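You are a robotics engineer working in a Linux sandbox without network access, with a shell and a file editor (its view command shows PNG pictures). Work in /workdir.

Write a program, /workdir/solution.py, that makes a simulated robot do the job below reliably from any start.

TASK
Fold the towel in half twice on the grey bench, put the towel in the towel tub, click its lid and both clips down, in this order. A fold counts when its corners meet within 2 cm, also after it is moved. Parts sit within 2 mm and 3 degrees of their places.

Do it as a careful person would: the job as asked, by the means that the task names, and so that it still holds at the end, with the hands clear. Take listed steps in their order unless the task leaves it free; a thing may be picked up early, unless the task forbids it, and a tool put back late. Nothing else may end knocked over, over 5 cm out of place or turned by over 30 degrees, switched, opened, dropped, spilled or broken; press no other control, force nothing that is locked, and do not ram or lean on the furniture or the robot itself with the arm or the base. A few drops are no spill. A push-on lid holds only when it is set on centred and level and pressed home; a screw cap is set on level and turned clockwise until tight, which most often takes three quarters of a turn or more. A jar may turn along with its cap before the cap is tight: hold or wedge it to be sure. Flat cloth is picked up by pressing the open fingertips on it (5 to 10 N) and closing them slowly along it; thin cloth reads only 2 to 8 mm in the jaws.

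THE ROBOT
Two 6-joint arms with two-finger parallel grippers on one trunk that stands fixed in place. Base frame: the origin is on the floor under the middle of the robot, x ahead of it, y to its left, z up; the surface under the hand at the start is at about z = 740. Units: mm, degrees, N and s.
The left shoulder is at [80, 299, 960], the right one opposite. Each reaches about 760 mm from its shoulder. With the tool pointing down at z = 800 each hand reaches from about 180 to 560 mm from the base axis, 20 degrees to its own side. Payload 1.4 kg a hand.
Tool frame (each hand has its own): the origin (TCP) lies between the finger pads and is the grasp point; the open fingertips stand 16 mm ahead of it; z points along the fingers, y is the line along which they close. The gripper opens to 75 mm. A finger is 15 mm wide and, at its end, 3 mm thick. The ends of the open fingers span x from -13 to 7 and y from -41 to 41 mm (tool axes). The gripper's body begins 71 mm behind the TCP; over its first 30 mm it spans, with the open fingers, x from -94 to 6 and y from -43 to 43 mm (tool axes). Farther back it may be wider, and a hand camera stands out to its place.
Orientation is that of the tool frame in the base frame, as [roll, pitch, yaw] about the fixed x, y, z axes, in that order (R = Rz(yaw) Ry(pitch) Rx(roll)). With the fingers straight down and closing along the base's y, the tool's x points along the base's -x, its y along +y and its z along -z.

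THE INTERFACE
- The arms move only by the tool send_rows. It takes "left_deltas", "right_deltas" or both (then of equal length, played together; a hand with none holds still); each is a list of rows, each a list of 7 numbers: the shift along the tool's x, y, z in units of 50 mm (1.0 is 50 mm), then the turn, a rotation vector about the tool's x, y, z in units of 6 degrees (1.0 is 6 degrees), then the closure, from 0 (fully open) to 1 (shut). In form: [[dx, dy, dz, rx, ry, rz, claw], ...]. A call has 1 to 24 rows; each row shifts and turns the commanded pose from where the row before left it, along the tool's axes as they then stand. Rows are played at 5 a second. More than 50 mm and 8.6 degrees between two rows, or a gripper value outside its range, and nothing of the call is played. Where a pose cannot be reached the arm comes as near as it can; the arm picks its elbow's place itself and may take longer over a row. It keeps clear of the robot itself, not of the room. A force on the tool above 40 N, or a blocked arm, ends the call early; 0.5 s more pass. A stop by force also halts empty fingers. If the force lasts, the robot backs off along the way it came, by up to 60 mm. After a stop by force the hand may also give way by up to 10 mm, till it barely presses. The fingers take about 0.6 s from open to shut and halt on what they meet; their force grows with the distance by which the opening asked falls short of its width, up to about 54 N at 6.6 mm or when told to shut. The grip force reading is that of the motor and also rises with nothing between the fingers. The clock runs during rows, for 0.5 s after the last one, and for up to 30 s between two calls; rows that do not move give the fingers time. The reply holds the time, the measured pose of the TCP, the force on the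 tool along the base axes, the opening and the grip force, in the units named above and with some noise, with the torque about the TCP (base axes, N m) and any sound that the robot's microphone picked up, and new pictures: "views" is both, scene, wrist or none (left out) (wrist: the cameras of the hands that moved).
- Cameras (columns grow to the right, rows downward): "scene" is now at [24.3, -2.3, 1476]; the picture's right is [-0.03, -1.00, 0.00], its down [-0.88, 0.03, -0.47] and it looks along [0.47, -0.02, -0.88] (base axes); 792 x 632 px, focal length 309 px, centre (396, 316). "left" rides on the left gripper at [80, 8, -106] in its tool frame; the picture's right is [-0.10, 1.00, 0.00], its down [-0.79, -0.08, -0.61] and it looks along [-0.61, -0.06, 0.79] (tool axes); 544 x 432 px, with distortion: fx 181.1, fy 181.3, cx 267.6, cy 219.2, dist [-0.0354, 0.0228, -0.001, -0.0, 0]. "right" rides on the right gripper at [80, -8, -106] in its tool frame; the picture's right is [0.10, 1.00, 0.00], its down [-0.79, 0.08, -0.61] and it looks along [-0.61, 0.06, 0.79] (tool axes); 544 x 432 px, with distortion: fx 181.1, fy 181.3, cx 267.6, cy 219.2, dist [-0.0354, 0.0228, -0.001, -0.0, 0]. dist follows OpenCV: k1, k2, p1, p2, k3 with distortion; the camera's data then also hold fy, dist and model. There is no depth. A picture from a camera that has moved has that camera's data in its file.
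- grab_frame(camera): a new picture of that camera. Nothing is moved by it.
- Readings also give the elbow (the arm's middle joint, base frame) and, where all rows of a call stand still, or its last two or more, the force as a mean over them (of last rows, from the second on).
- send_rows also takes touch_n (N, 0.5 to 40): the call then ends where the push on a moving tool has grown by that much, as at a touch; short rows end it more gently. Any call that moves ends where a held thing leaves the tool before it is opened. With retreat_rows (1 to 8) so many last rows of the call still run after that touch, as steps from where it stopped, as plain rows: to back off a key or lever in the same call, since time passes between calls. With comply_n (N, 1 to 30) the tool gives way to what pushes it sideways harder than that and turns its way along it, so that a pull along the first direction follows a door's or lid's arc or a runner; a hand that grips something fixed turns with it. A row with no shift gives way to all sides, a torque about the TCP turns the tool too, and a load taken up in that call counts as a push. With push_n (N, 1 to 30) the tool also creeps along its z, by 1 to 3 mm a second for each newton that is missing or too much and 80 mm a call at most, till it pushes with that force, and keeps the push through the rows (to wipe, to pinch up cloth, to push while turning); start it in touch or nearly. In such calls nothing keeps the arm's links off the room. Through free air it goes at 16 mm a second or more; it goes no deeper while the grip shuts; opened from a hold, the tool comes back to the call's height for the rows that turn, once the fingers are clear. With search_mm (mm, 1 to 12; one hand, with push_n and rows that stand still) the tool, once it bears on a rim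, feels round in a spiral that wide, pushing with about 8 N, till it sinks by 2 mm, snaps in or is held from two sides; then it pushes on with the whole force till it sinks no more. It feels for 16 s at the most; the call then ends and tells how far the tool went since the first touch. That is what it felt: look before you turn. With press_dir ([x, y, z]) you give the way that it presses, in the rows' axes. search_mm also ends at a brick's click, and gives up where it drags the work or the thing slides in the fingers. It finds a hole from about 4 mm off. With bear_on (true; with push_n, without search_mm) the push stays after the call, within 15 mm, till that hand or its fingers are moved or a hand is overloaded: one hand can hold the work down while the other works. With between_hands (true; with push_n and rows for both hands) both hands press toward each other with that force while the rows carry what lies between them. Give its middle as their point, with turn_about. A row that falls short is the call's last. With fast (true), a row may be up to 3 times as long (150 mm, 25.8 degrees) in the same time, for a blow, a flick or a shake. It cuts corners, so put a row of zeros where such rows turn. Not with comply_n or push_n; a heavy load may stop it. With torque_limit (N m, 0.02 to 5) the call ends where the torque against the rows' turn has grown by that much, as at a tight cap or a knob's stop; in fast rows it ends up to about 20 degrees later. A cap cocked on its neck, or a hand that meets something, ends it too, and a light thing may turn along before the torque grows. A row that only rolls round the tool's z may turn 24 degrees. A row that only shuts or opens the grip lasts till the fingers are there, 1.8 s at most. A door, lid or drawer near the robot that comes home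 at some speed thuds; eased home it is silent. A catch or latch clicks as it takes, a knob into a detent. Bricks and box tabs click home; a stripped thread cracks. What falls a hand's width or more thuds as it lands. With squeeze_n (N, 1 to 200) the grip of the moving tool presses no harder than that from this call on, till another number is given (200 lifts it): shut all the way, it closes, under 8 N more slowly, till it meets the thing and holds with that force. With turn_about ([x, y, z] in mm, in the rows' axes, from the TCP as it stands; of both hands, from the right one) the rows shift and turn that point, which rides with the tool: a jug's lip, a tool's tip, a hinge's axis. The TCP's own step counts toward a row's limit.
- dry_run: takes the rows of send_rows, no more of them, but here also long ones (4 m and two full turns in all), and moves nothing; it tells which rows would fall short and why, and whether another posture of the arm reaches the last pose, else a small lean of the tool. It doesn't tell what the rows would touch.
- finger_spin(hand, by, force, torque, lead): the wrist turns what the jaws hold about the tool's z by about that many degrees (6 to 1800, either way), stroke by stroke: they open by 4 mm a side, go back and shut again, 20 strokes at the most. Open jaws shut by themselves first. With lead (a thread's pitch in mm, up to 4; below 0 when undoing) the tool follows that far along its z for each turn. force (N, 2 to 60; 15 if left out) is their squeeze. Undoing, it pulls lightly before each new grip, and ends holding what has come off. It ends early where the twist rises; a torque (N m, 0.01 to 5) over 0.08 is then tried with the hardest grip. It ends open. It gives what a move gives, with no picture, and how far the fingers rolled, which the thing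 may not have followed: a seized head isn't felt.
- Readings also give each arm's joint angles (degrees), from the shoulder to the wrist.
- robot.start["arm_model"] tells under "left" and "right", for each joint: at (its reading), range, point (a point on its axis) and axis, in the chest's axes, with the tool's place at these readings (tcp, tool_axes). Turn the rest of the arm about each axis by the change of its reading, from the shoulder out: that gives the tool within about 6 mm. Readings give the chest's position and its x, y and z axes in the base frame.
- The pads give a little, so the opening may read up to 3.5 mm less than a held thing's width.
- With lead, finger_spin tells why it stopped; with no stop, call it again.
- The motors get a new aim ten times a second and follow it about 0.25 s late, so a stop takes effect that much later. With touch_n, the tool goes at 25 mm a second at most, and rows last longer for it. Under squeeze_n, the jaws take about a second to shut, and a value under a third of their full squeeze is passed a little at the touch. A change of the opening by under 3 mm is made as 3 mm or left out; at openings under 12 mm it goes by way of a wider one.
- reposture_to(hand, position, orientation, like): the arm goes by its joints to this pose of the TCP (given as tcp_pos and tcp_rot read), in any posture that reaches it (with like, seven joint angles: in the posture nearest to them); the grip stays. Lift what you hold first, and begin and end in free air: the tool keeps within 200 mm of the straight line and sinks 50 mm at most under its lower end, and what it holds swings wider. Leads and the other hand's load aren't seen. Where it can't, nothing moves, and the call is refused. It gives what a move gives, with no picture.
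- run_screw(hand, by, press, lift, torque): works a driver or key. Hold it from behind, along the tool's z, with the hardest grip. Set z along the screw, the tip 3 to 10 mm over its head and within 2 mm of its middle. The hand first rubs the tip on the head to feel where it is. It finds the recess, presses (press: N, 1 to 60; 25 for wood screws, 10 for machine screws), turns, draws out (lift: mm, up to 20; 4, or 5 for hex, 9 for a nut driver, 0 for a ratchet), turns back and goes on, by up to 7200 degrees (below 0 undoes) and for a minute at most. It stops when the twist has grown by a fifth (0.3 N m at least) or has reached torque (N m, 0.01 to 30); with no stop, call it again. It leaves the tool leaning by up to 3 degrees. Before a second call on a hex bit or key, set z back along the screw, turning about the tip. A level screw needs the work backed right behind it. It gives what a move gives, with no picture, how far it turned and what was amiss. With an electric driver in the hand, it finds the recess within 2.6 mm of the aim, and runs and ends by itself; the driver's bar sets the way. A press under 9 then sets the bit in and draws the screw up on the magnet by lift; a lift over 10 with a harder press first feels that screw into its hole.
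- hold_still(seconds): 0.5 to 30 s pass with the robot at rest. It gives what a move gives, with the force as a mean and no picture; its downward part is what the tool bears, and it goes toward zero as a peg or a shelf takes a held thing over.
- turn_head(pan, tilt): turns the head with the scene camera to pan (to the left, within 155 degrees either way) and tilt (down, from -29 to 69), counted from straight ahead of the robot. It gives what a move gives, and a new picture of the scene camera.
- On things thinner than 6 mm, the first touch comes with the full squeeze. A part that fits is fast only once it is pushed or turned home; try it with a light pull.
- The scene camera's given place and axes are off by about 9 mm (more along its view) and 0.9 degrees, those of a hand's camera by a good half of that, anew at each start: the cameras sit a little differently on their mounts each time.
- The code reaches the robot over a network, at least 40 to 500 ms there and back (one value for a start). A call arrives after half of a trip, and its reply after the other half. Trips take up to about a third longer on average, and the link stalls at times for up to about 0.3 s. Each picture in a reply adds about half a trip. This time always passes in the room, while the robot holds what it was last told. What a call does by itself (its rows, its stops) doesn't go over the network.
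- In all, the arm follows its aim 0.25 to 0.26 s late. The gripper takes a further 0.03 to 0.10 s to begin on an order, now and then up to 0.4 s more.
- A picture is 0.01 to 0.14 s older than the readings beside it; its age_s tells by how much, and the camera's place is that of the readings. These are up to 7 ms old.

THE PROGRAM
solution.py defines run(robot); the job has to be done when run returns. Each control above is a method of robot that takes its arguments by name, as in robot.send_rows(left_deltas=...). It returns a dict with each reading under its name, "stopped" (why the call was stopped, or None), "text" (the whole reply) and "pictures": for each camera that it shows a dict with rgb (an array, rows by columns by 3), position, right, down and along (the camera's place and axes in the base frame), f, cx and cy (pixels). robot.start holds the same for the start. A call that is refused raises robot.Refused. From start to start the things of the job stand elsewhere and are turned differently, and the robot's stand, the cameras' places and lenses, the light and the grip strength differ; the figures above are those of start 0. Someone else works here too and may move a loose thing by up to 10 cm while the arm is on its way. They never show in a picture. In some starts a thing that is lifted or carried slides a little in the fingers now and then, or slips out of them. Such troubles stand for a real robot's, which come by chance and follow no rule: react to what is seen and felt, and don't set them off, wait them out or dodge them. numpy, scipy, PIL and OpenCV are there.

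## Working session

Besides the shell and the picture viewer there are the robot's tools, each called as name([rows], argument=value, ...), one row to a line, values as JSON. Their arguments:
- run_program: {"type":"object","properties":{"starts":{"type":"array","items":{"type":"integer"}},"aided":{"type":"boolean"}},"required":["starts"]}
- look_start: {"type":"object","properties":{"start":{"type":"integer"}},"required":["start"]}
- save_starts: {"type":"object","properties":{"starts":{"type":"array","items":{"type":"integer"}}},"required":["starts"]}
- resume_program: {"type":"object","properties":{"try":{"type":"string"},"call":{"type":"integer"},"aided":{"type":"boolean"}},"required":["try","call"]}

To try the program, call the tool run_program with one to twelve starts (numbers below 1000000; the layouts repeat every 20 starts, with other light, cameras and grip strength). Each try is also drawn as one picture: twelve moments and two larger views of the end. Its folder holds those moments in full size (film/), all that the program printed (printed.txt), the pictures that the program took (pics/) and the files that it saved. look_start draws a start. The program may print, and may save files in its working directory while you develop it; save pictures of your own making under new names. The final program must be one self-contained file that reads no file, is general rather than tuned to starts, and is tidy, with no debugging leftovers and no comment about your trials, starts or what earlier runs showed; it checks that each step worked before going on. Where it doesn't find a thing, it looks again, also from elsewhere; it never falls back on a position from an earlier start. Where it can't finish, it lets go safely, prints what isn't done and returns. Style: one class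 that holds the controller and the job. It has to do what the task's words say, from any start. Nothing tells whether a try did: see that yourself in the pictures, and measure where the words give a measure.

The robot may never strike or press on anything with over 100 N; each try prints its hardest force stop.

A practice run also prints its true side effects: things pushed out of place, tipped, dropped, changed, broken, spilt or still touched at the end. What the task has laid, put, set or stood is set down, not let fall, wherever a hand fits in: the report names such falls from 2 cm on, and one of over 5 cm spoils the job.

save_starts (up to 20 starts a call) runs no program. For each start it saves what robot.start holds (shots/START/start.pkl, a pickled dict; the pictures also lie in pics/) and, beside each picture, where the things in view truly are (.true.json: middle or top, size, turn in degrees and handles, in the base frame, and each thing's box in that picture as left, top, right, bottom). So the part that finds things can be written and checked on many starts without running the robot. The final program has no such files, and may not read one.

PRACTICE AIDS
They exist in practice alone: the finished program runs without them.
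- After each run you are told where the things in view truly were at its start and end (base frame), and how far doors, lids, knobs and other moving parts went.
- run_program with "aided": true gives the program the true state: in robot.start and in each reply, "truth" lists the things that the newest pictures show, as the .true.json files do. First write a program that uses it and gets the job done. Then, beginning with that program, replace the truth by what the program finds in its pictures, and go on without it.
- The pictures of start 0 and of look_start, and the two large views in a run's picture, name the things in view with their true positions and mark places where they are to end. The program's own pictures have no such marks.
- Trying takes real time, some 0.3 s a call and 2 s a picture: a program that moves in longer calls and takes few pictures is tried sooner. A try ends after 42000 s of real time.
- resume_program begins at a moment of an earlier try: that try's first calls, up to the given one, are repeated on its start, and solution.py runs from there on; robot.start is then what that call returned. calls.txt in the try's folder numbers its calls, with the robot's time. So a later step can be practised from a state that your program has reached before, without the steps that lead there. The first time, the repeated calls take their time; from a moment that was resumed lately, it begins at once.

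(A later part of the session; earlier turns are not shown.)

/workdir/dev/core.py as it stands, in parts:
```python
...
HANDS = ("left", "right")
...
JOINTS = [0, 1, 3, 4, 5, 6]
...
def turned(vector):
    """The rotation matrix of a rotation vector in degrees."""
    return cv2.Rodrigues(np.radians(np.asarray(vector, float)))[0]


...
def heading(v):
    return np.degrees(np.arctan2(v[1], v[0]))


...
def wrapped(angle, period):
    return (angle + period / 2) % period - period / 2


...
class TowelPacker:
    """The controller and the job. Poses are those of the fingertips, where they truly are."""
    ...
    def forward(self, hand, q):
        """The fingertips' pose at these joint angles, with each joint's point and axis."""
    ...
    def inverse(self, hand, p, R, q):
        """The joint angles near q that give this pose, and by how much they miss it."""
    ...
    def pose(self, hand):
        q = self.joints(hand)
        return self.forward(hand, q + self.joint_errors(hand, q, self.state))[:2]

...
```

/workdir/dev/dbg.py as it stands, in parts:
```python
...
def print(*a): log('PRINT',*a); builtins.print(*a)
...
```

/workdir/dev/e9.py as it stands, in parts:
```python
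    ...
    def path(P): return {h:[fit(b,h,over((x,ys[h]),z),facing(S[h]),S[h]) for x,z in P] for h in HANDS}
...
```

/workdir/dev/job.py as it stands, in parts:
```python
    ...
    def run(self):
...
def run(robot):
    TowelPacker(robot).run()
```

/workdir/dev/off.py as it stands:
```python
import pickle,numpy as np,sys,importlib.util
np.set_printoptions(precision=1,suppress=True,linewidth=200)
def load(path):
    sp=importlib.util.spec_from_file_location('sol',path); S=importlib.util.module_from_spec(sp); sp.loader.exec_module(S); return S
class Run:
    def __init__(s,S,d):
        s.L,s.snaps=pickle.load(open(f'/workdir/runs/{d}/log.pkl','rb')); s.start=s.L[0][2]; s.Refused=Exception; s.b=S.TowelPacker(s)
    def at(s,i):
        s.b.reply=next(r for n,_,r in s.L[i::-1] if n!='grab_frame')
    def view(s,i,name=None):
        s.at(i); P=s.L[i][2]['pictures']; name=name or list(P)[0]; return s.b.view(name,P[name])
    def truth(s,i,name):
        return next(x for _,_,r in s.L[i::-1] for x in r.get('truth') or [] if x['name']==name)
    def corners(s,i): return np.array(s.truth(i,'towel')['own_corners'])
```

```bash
                self.reply = self.robot.turn_head(pan=pan, tilt=tilt)
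            view = self.view("scene")
            things = [name for name in things if not getattr(self, "find_" + name)(view)]
            if not things:
                return
        raise RuntimeError("cannot find the " + " or the ".join(things))

    def find_bench_end(self, view, near):
        """Find the bench's right end, to the right of a point on its top, as the line where the picture turns dark."""
        cam, offsets = self.camera(view), np.arange(-10, 180.0)
        shade = np.log(cv2.GaussianBlur(view["image"].min(2), (0, 0), 0.7) + 10)
        best, bench = 0.05, None
        for yaw in np.arange(-10, 10.1, 0.25):
            grid = near + np.linspace(-140, 140, 29)[:, None, None] * toward(yaw) + offsets[:, None] * toward(yaw - 90)
            drop = -ndimage.gaussian_filter1d(sample(shade, project(cam, grid)), 1.2, axis=1, order=1)
            (offset,), (strength,) = peak(np.sort(drop, 0)[:20].mean(0, keepdims=True), offsets, 3)
            if strength > best:
                beyond = max(0, (cam["p"] - near) @ toward(yaw - 90) - offset)
                side_face = beyond * BENCH_THICKNESS / (cam["p"][2] - BENCH)
                best, bench = strength, (near + toward(yaw - 90) * (offset - side_face), yaw)
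        self.bench = bench or self.bench
        return self.bench is not None

    def spot(self, x, inset, height=0.0):
        """The point so far ahead of the robot and so far in from the bench's right end."""
        end, yaw = self.bench
        return over(end + toward(yaw) * (x - end[0]) + toward(yaw + 90) * inset, height)

    def place_of(self, points):
        """The reverse of spot."""
        end, yaw = self.bench
        return (points - end) @ turned(Z * yaw) + X * end[0]

    def see_towel(self, view, height=2.0):
        """All of the towel's outline that a picture shows; the fingertips' place where it shows none."""
        return np.concatenate(self.outlines(view, "green", height) or [[over(view["p"], height)]])

    def towel_end(self, view, near, outward):
        """The middle and the width of the towel's end that faces the heading `outward`, near a point."""
        outline = self.see_towel(view)
        end = near + toward(outward) * extent(outline, near, outward, 100)[1]
        low, high = extent(outline, end - toward(outward) * 45, outward + 90, 40)
        return over(end + toward(outward + 90) * (low + high) / 2, 1), high - low

    def survey(self):
        """Find everything, and learn how the cameras and the arms are off from seeing it three ways."""
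        first_views = [self.view(hand, self.robot.start["pictures"][hand]) for hand in HANDS]
        self.park(*HANDS)
        self.look_for("lid", "tub", "towel")
        for view in first_views:
            self.refine(view, ("lid", "towel"), (40, 25, 15, 8, 4, 2), 0.1)
        self.homes = dict(lid=self.lid_pose(), tub=self.tub_pose())

    # ---- The towel ----

    def pinch(self, **points):
        """Press the open fingertips on the cloth and close them slowly."""
        self.move(15, **{hand: [dict(p=p + Z * 12), dict(p=p + Z * 5), dict(p=p), dict(force=-Z * PINCH_FORCE)]
                         for hand, p in points.items()})
        widest = max(self.aim[hand]["opening"] for hand in points)
        openings = np.linspace(widest, 0, int(widest / 8 + 1.9))[1:]
        self.move(**{hand: [dict(p=p + Z * 0.6 * (1 - k % 2), opening=opening) for k, opening in enumerate(openings)]
                     for hand, p in points.items()})

    def smooth(self, hand, middle, width, yaw):
        """Draw a wrinkle out of one side of the towel by dragging its near or its far hem outward."""
        outward = toward(yaw) * (1 if middle[0] < 440 else -1)
        p = middle + outward * (width / 2 - 25) + toward(yaw - 90 * SIDE[hand]) * 110
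        R = self.attitude(hand, [p + outward * 50 + Z * 50, p + Z * 70], yaw)
        self.travel(**{hand: dict(p=p + Z * 70, R=R, opening=FULL_OPENING)})
        self.move(12, **{hand: [dict(p=p + Z * 10), dict(p=p), dict(force=-Z * 3), dict(force=outward * 2.5 - Z * 3),
                                dict(p=p + outward * 32), dict(force=NO_FORCE), dict(p=p + outward * 32 + Z * 30)]})
        return outward * 22

    def pinch_midline(self):
        """Pinch up the towel half way along its left and its right side. False where that did not work."""
        corners = corners_of(self.see_towel(self.tracing[0]), 0)
        middles = {"right": over(corners[:2].mean(0), 1), "left": over(corners[2:].mean(0), 1)}

        def aimed():
            yaw = heading(middles["left"] - middles["right"]) - 90
            return yaw, {hand: middles[hand] + toward(yaw - 90 * SIDE[hand]) * PINCH_INSET[hand] for hand in HANDS}

        for look in range(4):
            yaw, points = aimed()
            self.travel(**{hand: dict(p=p + Z * 50, R=self.attitude(hand, [p, p + Z * 90], yaw - 90 * SIDE[hand]),
                                      opening=PINCH_OPENING) for hand, p in points.items()})
            views = {hand: self.view(hand) for hand in HANDS}
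            if look == 0 and not all(self.refine(view, ("towel",), (25, 15, 8, 4, 2)) for view in views.values()):
                return False
            widths = {}
            for hand, view in views.items():
                middles[hand], widths[hand] = self.towel_end(view, points[hand], yaw + 90 * SIDE[hand])
            if not all(width > TOWEL[0] - 60 for width in widths.values()):
                return False
            hand = min(HANDS, key=widths.get)
            if widths[hand] < TOWEL[0] - 8 and look < 3:
                shift = self.smooth(hand, middles[hand], widths[hand], yaw)
                middles = {hand: middle + shift for hand, middle in middles.items()}
            elif max(np.linalg.norm(aimed()[1][hand] - points[hand]) for hand in HANDS) < 15:
                break
        if not self.find_bench_end(views["right"], over(middles["right"], 0)):
            return False
        yaw, points = aimed()
        self.pinch(**points)
        for hand in HANDS:
            middle, width = self.towel_end(self.view(hand), points[hand], yaw + 90 * SIDE[hand])
            off_centre = (self.pose(hand)[0] - middle) @ toward(yaw)
            if not (self.opening(hand) > EMPTY and abs(off_centre) < 6 and width > TOWEL[0] - PINCH_OPENING - 3):
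                return False
        return True

    def first_fold(self):
        """Lift the towel by its midline, so that its halves hang together, and lay it down as a strip.

        The strip's right end is left over the bench's end, where it can later be taken by its faces."""
        for _ in range(5):
            if self.pinch_midline():
                break
            self.release(*HANDS, opening=55)
            self.park(*HANDS)
            self.look_for("towel")
        else:
            raise RuntimeError("cannot pinch up the middle of the towel")
        tips = {hand: self.place_of(self.pose(hand)[0]) for hand in HANDS}
        insets = {"right": PINCH_INSET["right"] - OVERHANG}
        insets["left"] = insets["right"] + np.linalg.norm(tips["left"] - tips["right"])
        start = max(295, self.homes["lid"][0][0] - LID_SIZE[1] / 2)

        def at(hand, x, height, inset=None):
            p = self.spot(x, insets[hand] if inset is None else inset, height)
            return self.waypoint(hand, p, self.bench[1] - 90 * SIDE[hand])

        self.move(20, hold=1, **{hand: [dict(force=NO_FORCE), at(hand, x, 90, inset), at(hand, x - 25, 150, inset),
                                        at(hand, start, 155)] for hand, (x, inset, _) in tips.items()})
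        self.move(14, **{hand: [at(hand, start + x, height) for x, height in ((15, 133), (65, 108), (163, 10), (173, 8))]
                         for hand in HANDS})
        self.move(15, hold=1, **{hand: [dict(opening=30), {}, at(hand, start + 203, 14), at(hand, start + 203, 60)]
                                 for hand in HANDS})
        for hand in HANDS:
            near = self.spot(start + 110, insets[hand])
            self.strip[hand], width = self.towel_end(self.view(hand), near, self.bench[1] + 90 * SIDE[hand])
            if not abs(width - TOWEL[0] / 2) < 25:
                raise RuntimeError("the halves of the towel do not lie on each other")

    def second_fold(self):
        """Take both layers at the strip's left end and lay them on its right end."""
        self.travel(left=dict(p=np.array([300, 330, 920.0]), R=facing(0, 15), opening=FULL_OPENING))
        for attempt in range(4):
            if self.fold_strip(HEM_DEPTH + 5 * attempt):
                break
        else:
            raise RuntimeError("cannot take up both layers of the towel")
        self.see_packet()
        if not (np.ptp(self.packet, axis=1) < np.array(TOWEL) / 2 + 28).all():
            raise RuntimeError("the corners of the towel do not meet")

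    def fold_strip(self, depth):
        yaw = heading(self.strip["left"] - self.strip["right"]) - 90
        ahead, left, opening = toward(yaw), toward(yaw + 90), depth + 9
        p = self.strip["left"] - left * (depth - opening / 2)
        self.travel(right=dict(p=p + Z * 50, R=self.attitude("right", [p, p + Z * 50], yaw), opening=opening))
        outline = self.see_towel(self.view("right"))
        p = p + left * (extent(outline, p, yaw + 90, 60)[1] - depth + opening / 2)
        p = p + ahead * (extent(outline, p - left * 10, yaw, 30)[0] + TOWEL[0] / 4)
        if np.isnan(p).any():
            return False
        self.pinch(right=p)
        p = over(self.pose("right")[0], 0)
        flap = np.clip((corners_of(self.see_towel(self.view("right")), yaw)[3] - p) @ left, 20, depth)

        def arc(goal, *angles):
            radius = np.linalg.norm(goal - p) / 2
            return [self.waypoint("right", (p + goal) / 2 + (p - goal) / 2 * toward(angle)[0]
                                  + Z * (11 + 0.8 * radius * toward(angle)[1]), yaw, 0, FOLD_ROLL * angle / 180)
                    for angle in angles]

        goal = p - left * (TOWEL[1] - 2 * flap - 20)
        if self.opening("right") > 3.5:
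            self.move(18, hold=1, right=[dict(force=NO_FORCE)] + arc(goal, 15, 40, 65, 90, 115))
            if self.opening("right") < 3:
                self.move(18, right=arc(goal, 90, 65, 40, 15, 0))
        if self.opening("right") < 3 or self.aim["right"]["force"].any():
            self.move(12, right=[dict(force=NO_FORCE), dict(p=p + Z * 10, opening=36), {}, dict(p=p + left * 20 + Z * 25)])
            return False
        goal = over(corners_of(self.see_towel(self.view("right"), 0), yaw)[0] + ahead * TOWEL[0] / 4 + left * (flap + 5), 0)
        self.move(12, right=arc(goal, 140, 160, 180))
        past = goal - left * (flap + 28)
        self.move(12, right=[dict(opening=36), {}, {}, dict(p=past + Z * 16), dict(p=past + Z * 70)])
        self.packet = self.place_of(goal + left * (TOWEL[1] / 4 - flap))[:2, None] + np.outer(TOWEL, (-0.25, 0.25))
        return True

    def see_packet(self):
        """Measure from where to where the folded towel reaches, ahead and in from the bench's end."""
        x, inset = self.packet.mean(1)
        self.travel(right={**self.waypoint("right", self.spot(x + 20, inset, 110), self.bench[1]), "opening": FULL_OPENING})
        outline = self.place_of(self.see_towel(self.view("right"), 6))[:, :2]
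        self.packet = np.c_[outline.min(0), outline.max(0)]

    def take_packet(self):
        """Grip all four layers by their faces where they overhang the bench, and let the towel hang."""
        x, yaw = self.packet[0, 0] + PACKET_GRIP, self.bench[1]
        inset, height = -4.0, 2.0
        for _ in range(4):
            p = self.spot(x, inset, height)
            outside = self.spot(x, inset - 32, height)
            R = self.attitude("right", [p, outside], yaw, 15, 55)
            self.move(35, 8, right=[dict(p=outside + Z * 60, R=R, opening=FULL_OPENING), dict(p=outside)])
            self.move(10, right=[dict(p=p - Z * 2), {}] + [dict(p=p - Z * opening / 30, opening=opening) for opening in range(60, -1, -12)]
                      + [{}])
            if 3 < self.opening("right") < 12:
                break
            inset, height = (inset - 7, height) if self.opening("right") > 12 else (inset + 3, height - 3)
            self.move(10, right=[dict(opening=FULL_OPENING), {}, dict(p=outside)])
        else:
            raise RuntimeError("cannot grip all layers of the folded towel")
        self.drape = self.packet[1, 1] - self.place_of(self.pose("right")[0])[1]
        self.drape_tilt = np.degrees(np.arcsin(R[:, 2] @ toward(yaw)))
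        if not self.move(18, right=[self.waypoint("right", self.spot(x, inset, height), yaw, self.drape_tilt, roll)
                                    for inset, height, roll in ((0, 25, 50), (22, 80, 25), (90, 155, 0), (120, self.drape + 30, 0),
                                                                (90, self.drape + 85, 0))]):
            raise RuntimeError("the towel slipped from the fingers")

    def lay_packet(self):
        """Set the hanging towel's fold down at one end of the tub and draw the rest down toward the other."""
        rim, R = self.tub_pose()
        yaw = wrapped(heading(R[:, 0]) - 135, 180) + 45

        def at(along, height, roll=0):
            return self.waypoint("right", over(rim + toward(yaw + 90) * along + toward(yaw) * (PACKET_GRIP - 70), height),
                                 yaw, self.drape_tilt, roll)

        drape, end = self.drape, 105 - self.drape
        self.move(22, 6, hold=2, right=at(55, drape + 85))
        if not self.move(14, right=[at(65, drape + 42), at(102, drape + 22), at(100, drape + 10), at(42, drape - 28),
                                    at(end + 6, 24, LAY_ROLL), at(end, 13, LAY_ROLL)]):
            raise RuntimeError("the towel slipped from the fingers")
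        self.move(12, right=[dict(opening=16), dict(opening=30), {}, at(end - 8, 30, LAY_ROLL), at(end - 14, 60, LAY_ROLL),
                             at(end - 14, 100, LAY_ROLL)])

    # ---- The tub ----

    def take_tub(self):
        """Grip the tub's left wall."""
        for _ in range(4):
            for height in (100, 0):
                rim, R = self.tub_pose()
                yaw = wrapped(heading(R[:, 0]), 90)
                half = np.abs(toward(yaw + 90) @ R[:, :2]) @ TUB_RIM[:2] / 2
                p = rim + toward(yaw + 90) * half - toward(yaw) * 30 - Z * 24
                R = self.attitude("left", [p, p + Z * 100], yaw, 15)
                if height:
                    self.travel(left=dict(p=p + Z * height - toward(yaw + 90) * 60, R=R, opening=45))
                else:
                    self.move(20, hold=1, left=[dict(p=p + Z * 50, R=R), dict(p=p + Z * 10), dict(p=p), {}, dict(opening=0)])
                    self.suppose("tub", self.state[self.slots["tub"]], (3, 3, 2))
                if not self.refine(self.view("left"), ("tub",), (14, 8, 4, 2), 0.25):
                    break
            else:
                return
            self.release("left")
            self.park("left")
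            self.look_for("tub", "lid")
        raise RuntimeError("cannot grip the tub")

    def fetch_tub(self):
        """Slide the held tub round the lid to where both hands reach it."""
        (rim, R), (lid, lid_R), (tip, hand_R) = self.tub_pose(), self.lid_pose(), self.pose("left")
        turn = turned(Z * wrapped(self.bench[1] - heading(R[:, 0]), 90))
        half = np.abs(turned(Z * -self.bench[1]) @ turn @ R)[:2, :2] @ (CLIP_PIVOT[0], TUB_RIM[1] / 2 + 2)
        ends = [(a * x, b * y, 0) for a in (-1, 1) for b in (-1, 1) for x, y in (CLIP_END, np.array(LID_SIZE[:2]) / 2)]
        taken = self.place_of(ends @ lid_R.T + lid)
        x, inset, _ = self.place_of(rim)
        lane = max(x - 8, min(x + 8, taken[:, 0].max() + half[0] + 8))
        goal = (max(380, self.homes["lid"][0][0] + 10),
                max(half[1] + 10, min(taken[:, 1].min() - half[1] - 20, self.place_of(Y * -30)[1])))
        self.move(18, 4, hold=1, left=[dict(p=self.spot(*place, TUB_HEIGHT) + turn @ (tip - rim), R=turn @ hand_R)
                                       for place in ((lane, inset - 50), (lane, goal[1]), goal)])
        new_tip, new_R = self.pose("left")
        turn = turned(Z * turn_of(new_R @ hand_R.T)[2])
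        self.suppose("tub", (*(new_tip + turn @ (rim - tip))[:2], heading(turn @ R[:, 0])), (8, 8, 4))
        self.release("left", opening=30, lift=100)
        seen = self.refine(self.view("left"), ("tub",), (18, 10, 4, 2), 0.3)
        self.park("left")
        if not (seen and self.refine(self.view("scene"), ("tub",), (3, 2, 1.5))):
            self.look_for("tub")

    def pack(self):
        self.park("left")
        self.look_for("tub", "lid")
        self.take_tub()
        self.take_packet()
        self.fetch_tub()
        self.lay_packet()
        self.park("right")
        view = self.view("scene")
        self.suppose("tub", self.state[self.slots["tub"]], (6, 6, 3))
        if not self.refine(view, ("tub",), (4, 2, 1.5), 0.35):
            self.look_for("tub")
        rim, R = self.tub_pose()
        if not (np.abs((self.see_towel(view, 12) - rim) @ R)[:, :2] < np.array(TUB_RIM[:2]) / 2 + 8).all():
            raise RuntimeError("the towel does not lie inside the tub")

    # ---- The lid ----

    def take_handle(self, yaw, goal):
        """Grip the lid's handle with the hand's heading nearest to yaw, leaning so that it can bring it to the goal."""
        tilt = np.degrees(np.arccos(-self.attitude("left", [goal + Z * (HANDLE_GRIP + 30)], 0, 20)[2, 2]))
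        for height in (110, 0):
            lid, lid_R = self.lid_pose()
            quarters = round((yaw - heading(lid_R[:, 0])) / 90)
            p, R = lid + lid_R[:, 2] * HANDLE_GRIP, lid_R @ facing(90 * quarters, tilt)
            if height:
                self.travel(left=dict(p=p + Z * height, R=R, opening=FULL_OPENING if quarters % 2 else 45))
                if not self.refine(self.view("left"), ("lid",), (14, 8, 4, 2)):
                    return False
        self.move(20, left=[dict(p=p + Z * 35, R=R), dict(p=p + Z * 10), dict(p=p), {}, {}, dict(opening=0)])
        tip, R = self.pose("left")
        self.grip = R.T @ (lid - tip), R.T @ lid_R
        if self.opening("left") > 10 and self.see_held_lid("left"):
            return np.linalg.norm(self.grip[0]) < HANDLE_GRIP + 8
        return False

    def see_held_lid(self, *cameras):
        """Measure how the lid sits in the hand."""
        tip, hand_R = self.pose("left")
        p, R = tip + hand_R @ self.grip[0], hand_R @ self.grip[1]
        yaw = heading(R[:, 0])
        self.suppose("lid", (*(p - Z * BENCH), *turn_of(R @ turned(-Z * yaw))[:2], yaw), (4, 4, 3, 2, 2, 2))
        shares = [self.refine(self.view(name), ("lid",), (4, 2, 2) if name == "scene" else (24, 14, 8, 4, 2), 0.15)
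                  for name in cameras]
        p, R = self.lid_pose()
        self.grip, self.held = (hand_R.T @ (p - tip), hand_R.T @ R), (p, R, self.aim["left"])
        return any(shares)

    def carry_lid(self, p, R):
        """The waypoint that brings the held lid from where it was last seen to this pose."""
        lid, lid_R, aim = self.held
        return dict(p=p + R @ lid_R.T @ (aim["p"] - lid), R=R @ lid_R.T @ aim["R"])

    def set_lid(self):
        """Carry the held lid over the tub, centre it by sight, and press it on. True where it snapped home."""
        rim, R = self.tub_pose()
        seat, (lid, lid_R) = over(rim, SEAT), self.lid_pose()
        square = heading(lid_R[:, 0]) - heading(self.aim["left"]["R"][:, 1]) + 90
        R = turned(Z * (square + wrapped(heading(R[:, 0]) - square, 180)))
        if not self.move(20, 6, hold=2, left=[self.carry_lid(over(lid, SEAT + 35), turned(Z * heading(lid_R[:, 0]))),
                                              self.carry_lid(seat + Z * 35, R), self.carry_lid(seat + Z * 25, R)]):
            return False
        for height in (17, 15):
            if not (self.see_held_lid("left", "scene") and self.move(8, hold=1, left=self.carry_lid(seat + Z * height, R))):
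                return False
        self.heard = ""
        self.move(4, left=[self.carry_lid(seat, R), dict(force=-Z * 2)])
        for radius in (6, 12):
            if "snap" not in self.heard:
                self.move(left=[self.carry_lid(seat + toward(angle) * radius, R) for angle in range(0, 400, 40)]
                          + [self.carry_lid(seat, R)])
        for force in (12, 25):
            self.move(left=dict(force=-Z * force))
            if "snap" in self.heard:
                break
        self.move(left=dict(force=-Z))
        return self.see_held_lid("left", "scene") and "snap" in self.heard

    def put_lid_on(self):
        for _ in range(6):
            (rim, tub_R), rest = self.tub_pose(), self.lid_pose()
            turn = wrapped(heading(rest[1][:, 0]) - heading(tub_R[:, 0]) + 45, 180) - 45
            if self.take_handle(turn, over(rim, SEAT)):
                if self.set_lid():
                    return
                if self.opening("left") > 10:
                    lid, R = self.lid_pose()
                    self.move(20, 6, left=[self.carry_lid(over(lid, SEAT + 35), R),
                                           self.carry_lid(over(rest[0], SEAT + 35), rest[1]), self.carry_lid(*rest)])
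            self.release("left")
            self.park("left")
            self.look_for("lid", "tub")
        raise RuntimeError("the lid does not snap onto the tub")

    def slide_tub(self, yaw, *places):
        """Slide the closed tub by its handle through these places, turning it to yaw on the way to the first."""
        R = turned(Z * yaw)
        self.move(14, 5, hold=1, left=[self.carry_lid(over(place, SEAT), R) for place in places])
        self.see_held_lid("left")
        self.release("left", lift=110)
        return self.see_closed_lid()

    def see_closed_lid(self):
        x, y, *_, yaw = self.state[self.slots["lid"]]
        self.suppose("lid", (x, y, SEAT, 0, 0, yaw), (8, 8, 0.1, 0.05, 0.05, 4))
        return self.refine(self.view("left"), ("lid",), (20, 10, 4, 2))

    def close_clip(self, side, force):
        """Sweep a clip down with one fingertip, bear on the lid with the other, and squeeze. True where it clicked."""
        lid, R = self.lid_pose()
        yaw, opening, roll = wrapped(heading(R[:, 0]) + 90, 180), 58.0, -30.0 * side
        outward = toward(yaw + 90 * side)
        pivot = lid + outward * CLIP_PIVOT[0] + Z * CLIP_PIVOT[1] - facing(yaw, 0, roll)[:, 1] * side * opening / 2
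        points = [pivot + outward * out + Z * up for out, up in ((22, 55), (22, 15), (22, -4), (18, -15), (11, -23))]
        R = self.attitude("left", points, yaw, 10, roll)
        self.heard = ""
        self.move(30, 8, left=[dict(p=points[0] + Z * 20, R=R, opening=opening), dict(p=points[0])])
        self.move(6, left=[dict(p=p) for p in points[1:]] + [dict(force=-Z * force)])
        for squeeze in (8, 14, 20, 26):
            if "click" not in self.heard:
                self.move(left=[dict(opening=opening - squeeze, p=points[-1] + Z * 0.5 * (k % 2)) for k in range(3)])
        self.move(30, 8, hold=1, left=[dict(opening=opening + 10), {}, dict(force=NO_FORCE), dict(p=points[0]),
                                       self.waypoint("left", lid + Z * 130, yaw, 20)])
        self.see_closed_lid()
        return "click" in self.heard

    def close_clips(self):
        """Bring the tub to where the left hand reaches both clips, with a clip to either side, and close them."""
        (lid, R), (x, y, _) = self.lid_pose(), self.homes["lid"][0]
        yaw = heading(R[:, 0])
        self.slide_tub(yaw + wrapped(self.bench[1] + 135 - yaw, 180) - 45, (max(410, x + 40), min(y - 50, 200)))
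        for side in (-1, 1):
            if not any(self.close_clip(side, force) for force in (16, 20, 24)):
                raise RuntimeError("a clip does not click down")

    def return_tub(self):
        """Slide the closed tub back to where it stood, a finger's width short of the wall."""
        (home, home_R), (lid, R) = self.homes["tub"], self.lid_pose()
        home = over(home - toward(self.bench[1]) * 10, SEAT)
        turn = wrapped(heading(home_R[:, 0]) - heading(R[:, 0]) - 45, 180) + 45
        if self.take_handle(-turn, home):
            self.slide_tub(heading(self.lid_pose()[1][:, 0]) + turn, (home[0] - 70, lid[1]), (home[0] - 20, home[1]), home)
        else:
            self.release("left")

    # ---- The job ----

    def give_up(self):
        """Set down whatever is held, let go, and take the hands away."""
        for hand in HANDS:
            try:
                if self.aim[hand]["opening"] == 0 and self.opening(hand) > EMPTY:
                    tip = self.pose(hand)[0]
                    self.move(15, **{hand: dict(p=over(tip, min(tip[2] - BENCH, 30)), force=NO_FORCE)})
                self.release(hand)
                self.park(hand)
            except (RuntimeError, self.robot.Refused) as trouble:
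                print(f"The {hand} hand could not be taken away: {trouble}")

    def run(self):
        steps = [("find the things", self.survey), ("fold the towel once", self.first_fold),
                 ("fold it again", self.second_fold), ("put it in the tub", self.pack),
                 ("click the lid on", self.put_lid_on), ("click both clips down", self.close_clips),
                 ("slide the tub back", self.return_tub)]
        for k, (_, step) in enumerate(steps):
            try:
                step()
            except (RuntimeError, self.robot.Refused) as trouble:
                print(f"Stopped: {trouble}. Not done: {', '.join(name for name, _ in steps[k:])}.")
                self.give_up()
                return
        self.park(*HANDS)
        print("The towel lies folded in the tub, and the lid and both clips are down.")


def run(robot):
    TowelPacker(robot).run()
E
sed -i 's/        self.tracing = self.bench = self.homes = self.grip = self.held = None/        self.tracing = self.bench = self.homes = self.grip = self.held = None\n        self.strip, self.packet, self.drape, self.drape_tilt = {}, None, None, None/' core.py
cat > dbg.py <<'E'


import pickle,time,builtins,traceback,sys
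np.set_printoptions(precision=1,suppress=True,linewidth=200)
def log(*a):
    with open('log.txt','a') as f: builtins.print(*a,file=f)
def print(*a): log('PRINT',*a); builtins.print(*a)
def short(v):
    if isinstance(v,dict): return v.get('name') or '{'+' '.join(k+':'+short(x) for k,x in v.items())+'}'
    if isinstance(v,(tuple,list)): return '('+' '.join(map(short,v))+')'
    if isinstance(v,np.ndarray): return short(v.tolist()) if v.size<13 else 'arr'
    if isinstance(v,(float,np.floating)): return '%.2f'%v if abs(v)<1 else '%.1f'%v if abs(v)<30 else '%.0f'%v
    return str(v)
class Rec:
    def __init__(s,r): s.r=r; s.start=dict(r.start); s.start.setdefault('arm_model',ARM0); s.Refused=r.Refused; s.log=[('start',{},s.start)]; s.truth={}; s.note(s.start)
    def note(s,r):
        for x in r.get('truth') or []: s.truth[x['name']]=x
    def __getattr__(s,n):
        def f(**k):
            r=getattr(s.r,n)(**k); s.log.append((n,k,r)); s.note(r)
            e=[l[:150].replace('; the commanded pose is now the measured one','').replace(', approached as far as the arm can','') for l in r['text'].split('\n') if not l.startswith(('left_','right_','chest','t:','head','stops so')) and 'joints allow' not in l]
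            if any(e) and n!='grab_frame': log('   >>',len(s.log)-1,e)
            return r
        return f
class Exp(TowelPacker):
    EXTRA={}
    def __init__(s,robot):
        super().__init__(Rec(robot)); s.t0=time.time(); s.snaps={}; s.last={}
    def tell(s):
        T=s.robot.truth; o={}
        if 'towel' in T:
            c=np.array(T['towel']['own_corners']); d=lambda i,j:int(np.linalg.norm(c[i]-c[j]))
            o['tw']='d %d %d %d %d x%d c0%s c3%s top %d'%(d(0,1),d(3,2),d(0,3),d(1,2),max(d(0,2),d(1,3)),short(c[0]),short(c[3]),T['towel']['top_z'])
        if 'towel tub' in T: t=T['towel tub']; o['tub']='tub'+short(t['centre']+[t['yaw'],t['tilt']])
        if all(k in T for k in('towel tub','blue tub lid','left tub clip','right tub clip')):
            l,a,c=[T[k] for k in('blue tub lid','left tub clip','right tub clip')]; m=(np.array(a['pivot'])+c['pivot'])/2; r=m-[*t['centre'][:2],799]
            o['lid']=('lid-tub'+short([*r,wrapped(l['yaw']-t['yaw'],180),l['tilt']]) if np.linalg.norm(r)<60 else 'lid'+short([*m,l['yaw'],l['tilt']]))+' clips %.0f %.0f'%(a['now'],c['now'])
        out=[v for k,v in o.items() if s.last.get(k)!=v]; s.last=o; return ' '.join(out)
    def move(s,*a,**k):
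        r=super().move(*a,**k); f=sys._getframe(1); hs=[h for h in HANDS if h in k]
        while f.f_code.co_name in('travel','g'): f=f.f_back
        name=f.f_code.co_name
        for c in s.EXTRA.get(name,()): s.robot.grab_frame(camera=c)
        s.snaps[len(s.robot.log)-1]=pickle.dumps({k:v for k,v in s.__dict__.items() if k not in('robot','reply','snaps','tracing','t0','last')})
        log('#%d t%.0f r%.0f %s'%(len(s.robot.log)-1,s.reply['t'],time.time()-s.t0,name),'' if r else 'LOST',*['%s%s e%.0f o%.1f'%(h[0],short(s.pose(h)[0]-Z*740),np.linalg.norm(s.pose(h)[0]-s.aim[h]['p']),s.opening(h)) for h in hs],'|',s.tell())
        return r
def wrap(n,show):
    def g(s,*a,**k):
        r=getattr(TowelPacker,n)(s,*a,**k); log('   ',n,show(s,a,r)); return r
    setattr(Exp,n,g)
wrap('refine',lambda s,a,r:short((a[0],a[1],r))+''.join(short(s.state[s.slots[t]]) for t in a[1] if t!='towel'))
wrap('towel_end',lambda s,a,r:short((a[0],r)))
wrap('find_bench_end',lambda s,a,r:short(s.bench))
wrap('see_packet',lambda s,a,r:short(s.packet)+short(np.ptp(s.packet,axis=1)))
wrap('take_packet',lambda s,a,r:short((s.drape,s.drape_tilt)))
def run(robot):
    b=Exp(robot)
    try:
        variant(b); b.run()
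        if b.robot.truth: b.robot.grab_frame(camera='scene'); b.last={}; log('END',b.tell())
    except Exception: print(traceback.format_exc())
    finally: b.save()
Exp.save=lambda s:pickle.dump((s.robot.log,s.snaps),open('log.pkl','wb'))
E
cat > v1.py <<'E'
def variant(b):
    Exp.EXTRA={'take_packet':['right'],'lay_packet':['right'],'fold_strip':['right']}
E
cat > mk.sh <<'E'
cd /workdir/dev
if [ -z "$1" ]; then cat core.py job.py > ../solution.py; else cat core.py job.py dbg.py arm0.py ids.py $@ > ../solution.py; fi; python3 -m py_compile ../solution.py; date
E
sh mk.sh v1.py; cat ids.py | cut -c1-200
```

```text
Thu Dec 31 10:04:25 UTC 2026
IDS={0: (308.7, -1.9, 62.0), 1: (300.4, 10.0, 61.9), 2: (336.1, -10.4, 62.8), 3: (397.2, -3.1, 58.6), 4: (374.3, -1.0, 61.4), 5: (409.0, 12.5, 59.0), 6: (330.5, -3.6, 61.2), 7: (323.9, -2.3, 61.1), 8:
def which(b):
    r=b.robot.start; return min(IDS,key=lambda s:np.abs(np.subtract(IDS[s],(r["pictures"]["scene"]["f"],*r["head pan, tilt"]))).sum())
```

```bash
cd /workdir/dev; cat > mock.py <<'E'
# kinematic robot + idealised perception: catches logic and reach errors
import sys,json,os,traceback
from off import *
from scipy.spatial.transform import Rotation as Rot
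os.system('cat /workdir/dev/core.py /workdir/dev/job.py > /tmp/m.py'); S=load('/tmp/m.py'); globals().update({k:v for k,v in vars(S).items() if not k.startswith('__')})
def poly(c): return np.concatenate([np.linspace(c[i],c[(i+1)%4],60) for i in range(4)])
class Fake:
    class Refused(Exception): pass
    def __init__(s,n):
        s.start=pickle.load(open(f'/workdir/shots/{n}/start.pkl','rb')); s.r=dict(s.start); s.notes=[]
    def note(s,t):
        f=sys._getframe(1)
        while f.f_code.co_name in('send_rows','play','move','travel'): f=f.f_back
        if not s.notes or s.notes[-1][0]!=(f.f_code.co_name,t[:6]): s.notes.append(((f.f_code.co_name,t[:6]),t))
    def send_rows(s,**k):
        r=dict(s.r); r['text']=''; r['stopped']=None; b=s.b; P={}
        for h in HANDS:
            p=np.array(r[h+'_tcp_pos']); R=Rot.from_euler('xyz',r[h+'_tcp_rot'],degrees=True).as_matrix(); q=np.array(r[h+'_joint angles'])[JOINTS]; P[h]=[]
            for row in k.get(h+'_deltas',[]):
                assert np.isfinite(row).all()
                p=p+R@row[:3]*50; R=R@turned(np.array(row[3:6])*6); r[h+'_opening']=max(b.thick[h],75*(1-row[6])); q0=q; q,e=b.inverse(h,p+16*R[:,2],R,q); n=len(k[h+'_deltas'])
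                if e>1 or q[2]<17 or q[2]>165: s.note(f'reach {h} {p} {q} {e:.0f}')
                if np.abs(q-q0).max()>22: s.note(f'jump {h} {p} {q-q0}')
                t,_,pts,_=b.forward(h,q); ch=[*pts[1:5],t,p+R@[90,0,-115]]; P[h].append(np.concatenate([np.linspace(u,v,5) for u,v in zip(ch,ch[1:])]))
                if min(x[0] for x in ch[2:])<200 and p[2]<900: s.note(f'stand {h} {p}')
            if not P[h]: t,_,pts,_=b.forward(h,q); ch=[*pts[1:5],t,p+R@[90,0,-115]]; P[h]=[np.concatenate([np.linspace(u,v,5) for u,v in zip(ch,ch[1:])])]*24
            r[h+'_tcp_pos']=p.tolist(); r[h+'_tcp_rot']=Rot.from_matrix(R).as_euler('xyz',degrees=True).tolist(); r[h+'_joint angles']=np.insert(q,2,0).tolist()
        d=min(np.linalg.norm(u[:,None]-v,axis=2).min() for u,v in zip(P['left'],P['right']))
        if d<150: s.note(f'arms {d:.0f}')
        if b.aim['left']['force'][2]<-10: r['text']='heard: snap click'
        r['t']+=n*.2+.7; s.r=r; return r
class M(TowelPacker):
    def __init__(s,n):
        f=Fake(n); super().__init__(f); f.b=s; s.thick={'left':2,'right':2}
        T={x['name']:x for x in json.load(open(f'/workdir/shots/{n}/pics/000_scene.true.json'))['things']}
        s.c=np.array(T['towel']['own_corners']); s.ye=T['grey bench']['top'][1]-650; s.wall=T['grey bench']['top'][0]+280
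        s.W={k:[np.array([*T[m]['centre'][:2],740.]),turned(Z*T[m]['yaw'])] for k,m in(('lid','blue tub lid'),('tub','towel tub'))}; s.att={}; s.tub0=s.W['tub']; s.on=False
    def view(s,name,picture=None): return dict(name=name,p=np.zeros(3))
    def sync(s,k):
        p,R=s.W[k]; s.state[s.slots[k]]=(*p[:2],heading(R[:,0])) if k=='tub' else (*(p-Z*740),0,0,heading(R[:,0])); return .5
    def find_lid(s,v,*a): return s.sync('lid')
    def find_tub(s,v): return s.sync('tub')
    def find_towel(s,v): s.tracing=v,0,0; return True
    def refine(s,v,things,*a): [s.sync(k) for k in things if k!='towel']; return .5
    def find_bench_end(s,v,near): s.bench=np.array([400,s.ye,740.]),0.; return True
    def see_towel(s,v,height=2): return poly(s.c)
    def smooth(s,h,m,w,yaw):
        d=super().smooth(h,m,w,yaw); s.c[1]=s.c[0]+s.c[2]-s.c[3]; s.c=s.c+d; return d
    def rect(s,x0,x1,y0,y1): s.c=np.array([(x0,y0,741),(x1,y0,741),(x1,y1,741),(x0,y1,741.)])
    def play(s,aims):
        f=sys._getframe(2); name=f.f_code.co_name; was={h:s.aim[h]['opening'] for h in HANDS}; before=s.pose('right')[0]
        if name=='take_handle': s.thick['left']=15
        n=super().play(aims); tip,R=s.pose('left')
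        for k,(a,A) in s.att.items(): s.W[k]=[tip+R@a,R@A]
        if s.aim['left']['opening']>0: s.att={}
        elif was['left']>0: s.att={k:(R.T@(s.W[k][0]-tip),R.T@s.W[k][1]) for k in {'take_tub':['tub'],'take_handle':['lid']+['tub']*s.on}.get(name,[])}
        if name=='set_lid' and 'snap' in s.heard: s.on=True; s.att['tub']=(R.T@(s.W['tub'][0]-tip),R.T@s.W['tub'][1]); s.robot.note('lid %s %.0f'%(s.W['lid'][0]-s.W['tub'][0],wrapped(heading(s.W['lid'][1][:,0])-heading(s.W['tub'][1][:,0]),180)))
        if was['right']==0 and s.aim['right']['opening']>0:
            x,y,_=before
            if name in('first_fold','lay_strip'): s.rect(x-137,x+11,y-40,y+318); s.thick['right']=4.5
            if name=='fold_strip': s.c[2:,1]-=176
            if name=='lay_packet': x,y,_=s.W['tub'][0]; s.rect(x-70,x+70,y-70,y+70); s.robot.note('T*%s tilt %.0f/%.0f'%(s.W['tub'][0][:2].round(),s.drape_tilt,np.degrees(np.arcsin(-s.aim['right']['R'][2,0]))))
        return n
for n in map(int,sys.argv[1:]) if sys.argv[1:] else range(20):
    S.print=lambda *a:a[0].startswith('The towel lies') or print(*a)
    b=M(n)
    try: b.run()
    except Exception: print(traceback.format_exc()); break
    print(n,'t%.0f'%b.reply['t'],'home',(b.W['tub'][0]-b.tub0[0])[:2].round(),'%.0f'%wrapped(heading(b.W['tub'][1][:,0])-heading(b.tub0[1][:,0]),360),[k[0]+': '+t for k,t in b.robot.notes])
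E
time python3 mock.py 2>&1 | cut -c1-520
```

```text
Stopped: cannot pinch up the middle of the towel. Not done: fold the towel once, fold it again, put it in the tub, click the lid on, click both clips down, slide the tub back.
0 t111 home [0. 0.] 0 ['smooth: arms 143', 'pinch_midline: arms 143']
Stopped: cannot pinch up the middle of the towel. Not done: fold the towel once, fold it again, put it in the tub, click the lid on, click both clips down, slide the tub back.
1 t111 home [0. 0.] 0 ['smooth: arms 143', 'pinch_midline: arms 143']
Stopped: cannot pinch up the middle of the towel. Not done: fold the towel once, fold it again, put it in the tub, click the lid on, click both clips down, slide the tub back.
2 t110 home [0. 0.] 0 ['smooth: arms 137', 'pinch_midline: arms 141', 'park: jump left [357.8 -25.  892.1] [ -2.5 -13.2  23.5 -10.2  -0.    5.3]', 'park: reach left [ 341.8  665.2 1136.6] [-52.1  38.7  16.6  87.8  90.   -2.1] 0']
Stopped: cannot pinch up the middle of the towel. Not done: fold the towel once, fold it again, put it in the tub, click the lid on, click both clips down, slide the tub back.
3 t111 home [0. 0.] 0 ['pinch_midline: reach left [464.6 -60.4 875.8] [ 40.2  71.4  15.3  79.5  73.9 -48.8] 0', 'pinch_midline: jump left [464.6 -60.4 875.8] [  2.2  18.  -33.3  15.2  -0.8  -5.7]', 'park: jump left [433.8 -27.  891.6] [ -2.2 -14.   25.2 -11.1   0.6   5.6]', 'pinch_midline: jump left [442.  -60.5 875.8] [  2.2  15.7 -28.6  12.7  -0.6  -5.5]', 'park: reach left [ 346.2  671.  1137.4] [-52.2  39.6  15.4  86.8  90.   -2.2] 0', 'park: jump left [ 339.6  662.5 1089. ] [  0.  -11.2  30.9 -13.9   0.    0. 
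Stopped: cannot pinch up the middle of the towel. Not done: fold the towel once, fold it again, put it in the tub, click the lid on, click both clips down, slide the tub back.
4 t110 home [0. 0.] 0 ['smooth: arms 141', 'pinch_midline: arms 142', 'park: reach right [ 345.1 -669.5 1131.1] [-52.1  40.   15.6  87.6  90.   -2.2] 0']
Stopped: cannot pinch up the middle of the towel. Not done: fold the towel once, fold it again, put it in the tub, click the lid on, click both clips down, slide the tub back.
5 t112 home [0. 0.] 0 ['pinch_midline: arms 150', 'park: reach left [ 342.4  666.1 1140.3] [-52.2  38.7  15.8  87.7  90.   -2.2] 0']
Stopped: cannot pinch up the middle of the towel. Not done: fold the towel once, fold it again, put it in the tub, click the lid on, click both clips down, slide the tub back.
6 t111 home [0. 0.] 0 ['smooth: arms 141', 'pinch_midline: arms 142']
Stopped: cannot pinch up the middle of the towel. Not done: fold the towel once, fold it again, put it in the tub, click the lid on, click both clips down, slide the tub back.
7 t111 home [0. 0.] 0 ['smooth: arms 141', 'pinch_midline: arms 142', 'park: reach left [ 342.9  666.6 1140.1] [-52.1  38.8  15.7  87.6  90.   -2.1] 0']
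Stopped: cannot pinch up the middle of the towel. Not done: fold the towel once, fold it again, put it in the tub, click the lid on, click both clips down, slide the tub back.
8 t111 home [0. 0.] 0 ['smooth: arms 145', 'pinch_midline: arms 143', 'park: reach right [ 343.5 -667.5 1145. ] [-52.2  38.6  15.3  87.1  90.   -2.2] 0']
Stopped: cannot pinch up the middle of the towel. Not done: fold the towel once, fold it again, put it in the tub, click the lid on, click both clips down, slide the tub back.
9 t111 home [0. 0.] 0 ['smooth: arms 148', 'pinch_midline: arms 150']
Stopped: cannot pinch up the middle of the towel. Not done: fold the towel once, fold it again, put it in the tub, click the lid on, click both clips down, slide the tub back.
10 t111 home [0. 0.] 0 ['smooth: arms 141', 'pinch_midline: arms 141', 'park: jump left [416.3  12.1 892.1] [ -2.4 -14.1  25.5 -10.6   0.1   5.4]', 'park: reach left [ 343.4  667.4 1133. ] [-52.2  39.4  16.2  87.7  90.   -2.2] 0']
Stopped: cannot pinch up the middle of the towel. Not done: fold the towel once, fold it again, put it in the tub, click the lid on, click both clips down, slide the tub back.
11 t111 home [0. 0.] 0 ['pinch_midline: jump left [457.1 -10.  876.8] [  2.3  13.  -23.2  10.2  -0.3  -5.4]', 'park: reach left [453.9 -27.8 885. ] [ 42.6  69.9  15.9  86.1  87.8 -46.1] 0', 'park: jump left [438.6 -11.4 840.9] [ -0.2  -6.9  23.9 -12.    0.1   0.9]', 'pinch_midline: jump left [268.9 570.5 623.5] [ -0.  -20.5  30.2 -13.   -0.   -0. ]', 'park: jump left [425.9  20.2 892.1] [ -2.4 -15.1  28.   -9.4   0.1   5.2]', 'pinch_midline: jump left [437.1 -13.4 876.8] [  2.4  14.5 -26.5  11.5  -0.1  -5.2]', 'par
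Stopped: cannot pinch up the middle of the towel. Not done: fold the towel once, fold it again, put it in the tub, click the lid on, click both clips down, slide the tub back.
12 t111 home [0. 0.] 0 ['smooth: arms 143', 'pinch_midline: arms 146', 'park: reach left [ 346.3  670.9 1138.8] [-52.1  39.4  15.5  86.7  90.   -2.1] 0', 'park: jump left [ 339.7  662.5 1090.5] [  0.  -11.2  30.8 -13.9   0.    0. ]', 'park: reach right [ 346.  -670.7 1135.7] [-52.2  39.8  15.3  87.   90.   -2.2] 0']
Stopped: cannot pinch up the middle of the towel. Not done: fold the towel once, fold it again, put it in the tub, click the lid on, click both clips down, slide the tub back.
13 t111 home [0. 0.] 0 ['pinch_midline: arms 150', 'park: reach left [ 342.7  666.3 1135.5] [-52.1  39.   16.3  87.8  90.   -2.1] 0']
Stopped: cannot pinch up the middle of the towel. Not done: fold the towel once, fold it again, put it in the tub, click the lid on, click both clips down, slide the tub back.
14 t111 home [0. 0.] 0 ['smooth: arms 144', 'pinch_midline: arms 143', 'park: jump left [434.2  26.4 891.8] [ -2.3 -15.2  28.3  -9.4   0.1   5.3]', 'pinch_midline: jump left [442.8  -3.6 877. ] [  2.4  12.6 -22.5  10.   -0.1  -5.5]', 'park: jump left [432.6  28.4 892.1] [ -2.4 -15.1  27.7  -9.8   0.1   5.5]', 'pinch_midline: jump left [442.8  -3.6 877. ] [  2.4  12.6 -22.5  10.   -0.1  -5.5]', 'park: jump left [432.6  28.4 892.1] [ -2.4 -15.1  27.7  -9.8   0.1   5.5]', 'pinch_midline: jump left [442.8  -3.6 877. ] 
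Stopped: cannot pinch up the middle of the towel. Not done: fold the towel once, fold it again, put it in the tub, click the lid on, click both clips down, slide the tub back.
15 t110 home [0. 0.] 0 ['pinch_midline: reach left [518.9  -2.1 875.1] [ 30.1  71.8  15.3  78.7  66.7 -57.6] 0', 'pinch_midline: jump left [518.9  -2.1 875.1] [  2.1  17.6 -32.6  15.2  -1.1  -5.9]', 'park: reach left [498.4  -3.9 861. ] [ 33.9  72.9  15.3  81.7  75.  -55.4] 0', 'pinch_midline: jump left [494.8  -2.4 875.1] [  2.2  13.2 -23.8  10.4  -0.7  -5.6]', 'park: jump left [484.2  27.7 891.4] [ -2.2 -12.9  23.2 -10.3   0.7   5.6]', 'pinch_midline: jump left [494.8  -2.4 875.1] [  2.2  13.2 -23.8  10.4  -0.7  
Stopped: cannot pinch up the middle of the towel. Not done: fold the towel once, fold it again, put it in the tub, click the lid on, click both clips down, slide the tub back.
16 t111 home [0. 0.] 0 ['smooth: arms 143', 'pinch_midline: arms 143', 'park: reach right [ 342.7 -666.3 1131.6] [-52.2  39.2  16.8  87.8  90.   -2.1] 0']
Stopped: cannot pinch up the middle of the towel. Not done: fold the towel once, fold it again, put it in the tub, click the lid on, click both clips down, slide the tub back.
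17 t113 home [0. 0.] 0 ['pinch_midline: reach left [451.4 -27.6 876.8] [ 42.3  70.9  15.6  87.6  85.1 -54. ] 0', 'pinch_midline: jump left [451.4 -27.6 876.8] [  2.2  16.2 -30.1  11.6  -0.2  -5.5]', 'park: reach left [467.5 -21.8 861.4] [ 39.1  72.7  15.3  85.4  79.9 -56.9] 0', 'pinch_midline: jump left [468.3 -23.3 875.6] [  2.1  14.  -25.5  10.2  -0.4  -5.6]', 'park: reach right [ 341.5 -664.8 1137.3] [-52.1  38.5  16.8  87.8  90.   -2.2] 0']
Stopped: cannot pinch up the middle of the towel. Not done: fold the towel once, fold it again, put it in the tub, click the lid on, click both clips down, slide the tub back.
18 t112 home [0. 0.] 0 ['smooth: arms 145', 'pinch_midline: arms 147']
Stopped: cannot pinch up the middle of the towel. Not done: fold the towel once, fold it again, put it in the tub, click the lid on, click both clips down, slide the tub back.
19 t110 home [0. 0.] 0 ['smooth: arms 137', 'pinch_midline: arms 142', 'park: reach left [ 342.6  666.3 1139.5] [-52.1  38.8  15.8  87.7  90.   -2.1] 0']
real	1m3.098s
user	1m2.954s
sys	0m0.120s
```

```bash
cd /workdir/dev; cat > /tmp/d.py <<'E'
import sys; sys.argv=['x','99']; src=open('/workdir/dev/mock.py').read().split('for n in map')[0]; sys.path.insert(0,'/workdir/dev'); exec(src)
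b=M(4); om=M.play
def play(s,aims):
    n=TowelPacker.play(s,aims); f=sys._getframe(2)
    print(f.f_code.co_name,f.f_back.f_code.co_name,len(aims),[(h,s.aim[h]['p'],s.aim[h]['force'],s.pose(h)[0]) for h in aims[0] if h=='right'],[t for _,t in s.robot.notes if t[0]=='r']); return n
M.play=play; b.run()
E
python3 /tmp/d.py | cut -c1-220 | sed 's/array//g' | tail -14
```

```text
pinch pinch_midline 9 [('right', ([ 416.1, -293.4,  741. ]), ([ 0.,  0., -7.]), ([ 403.1, -289.6,  727.6]))] []
pinch pinch_midline 5 [('right', ([ 416.1, -293.4,  741.6]), ([ 0.,  0., -7.]), ([ 403.1, -289.6,  728.2]))] []
release first_fold 11 [('right', ([ 416.1, -293.4,  821.6]), ([0., 0., 0.]), ([ 416.1, -293.4,  821.6]))] []
travel park 22 [('right', ([ 260., -560.,  980.]), ([0., 0., 0.]), ([ 260., -560.,  980.]))] []
travel pinch_midline 22 [('right', ([ 416. , -292.7,  791. ]), ([0., 0., 0.]), ([ 416. , -292.7,  791. ]))] []
pinch pinch_midline 9 [('right', ([ 416.1, -293.4,  741. ]), ([ 0.,  0., -7.]), ([ 403.1, -289.6,  727.6]))] []
pinch pinch_midline 5 [('right', ([ 416.1, -293.4,  741.6]), ([ 0.,  0., -7.]), ([ 403.1, -289.6,  728.2]))] []
release first_fold 11 [('right', ([ 416.1, -293.4,  821.6]), ([0., 0., 0.]), ([ 416.1, -293.4,  821.6]))] []
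travel park 22 [('right', ([ 260., -560.,  980.]), ([0., 0., 0.]), ([ 260., -560.,  980.]))] []
Stopped: cannot pinch up the middle of the towel. Not done: fold the towel once, fold it again, put it in the tub, click the lid on, click both clips down, slide the tub back.
release give_up 8 [] []
travel park 5 [] []
release give_up 8 [('right', ([ 260., -560., 1060.]), ([0., 0., 0.]), ([ 337.2, -659.3, 1103.3]))] []
travel park 5 [('right', ([ 260., -560.,  980.]), ([0., 0., 0.]), ([ 282.7, -589.2, 1016.3]))] ['reach right [ 345.1 -669.5 1131.1] [-52.1  40.   15.6  87.6  90.   -2.2] 0']
```

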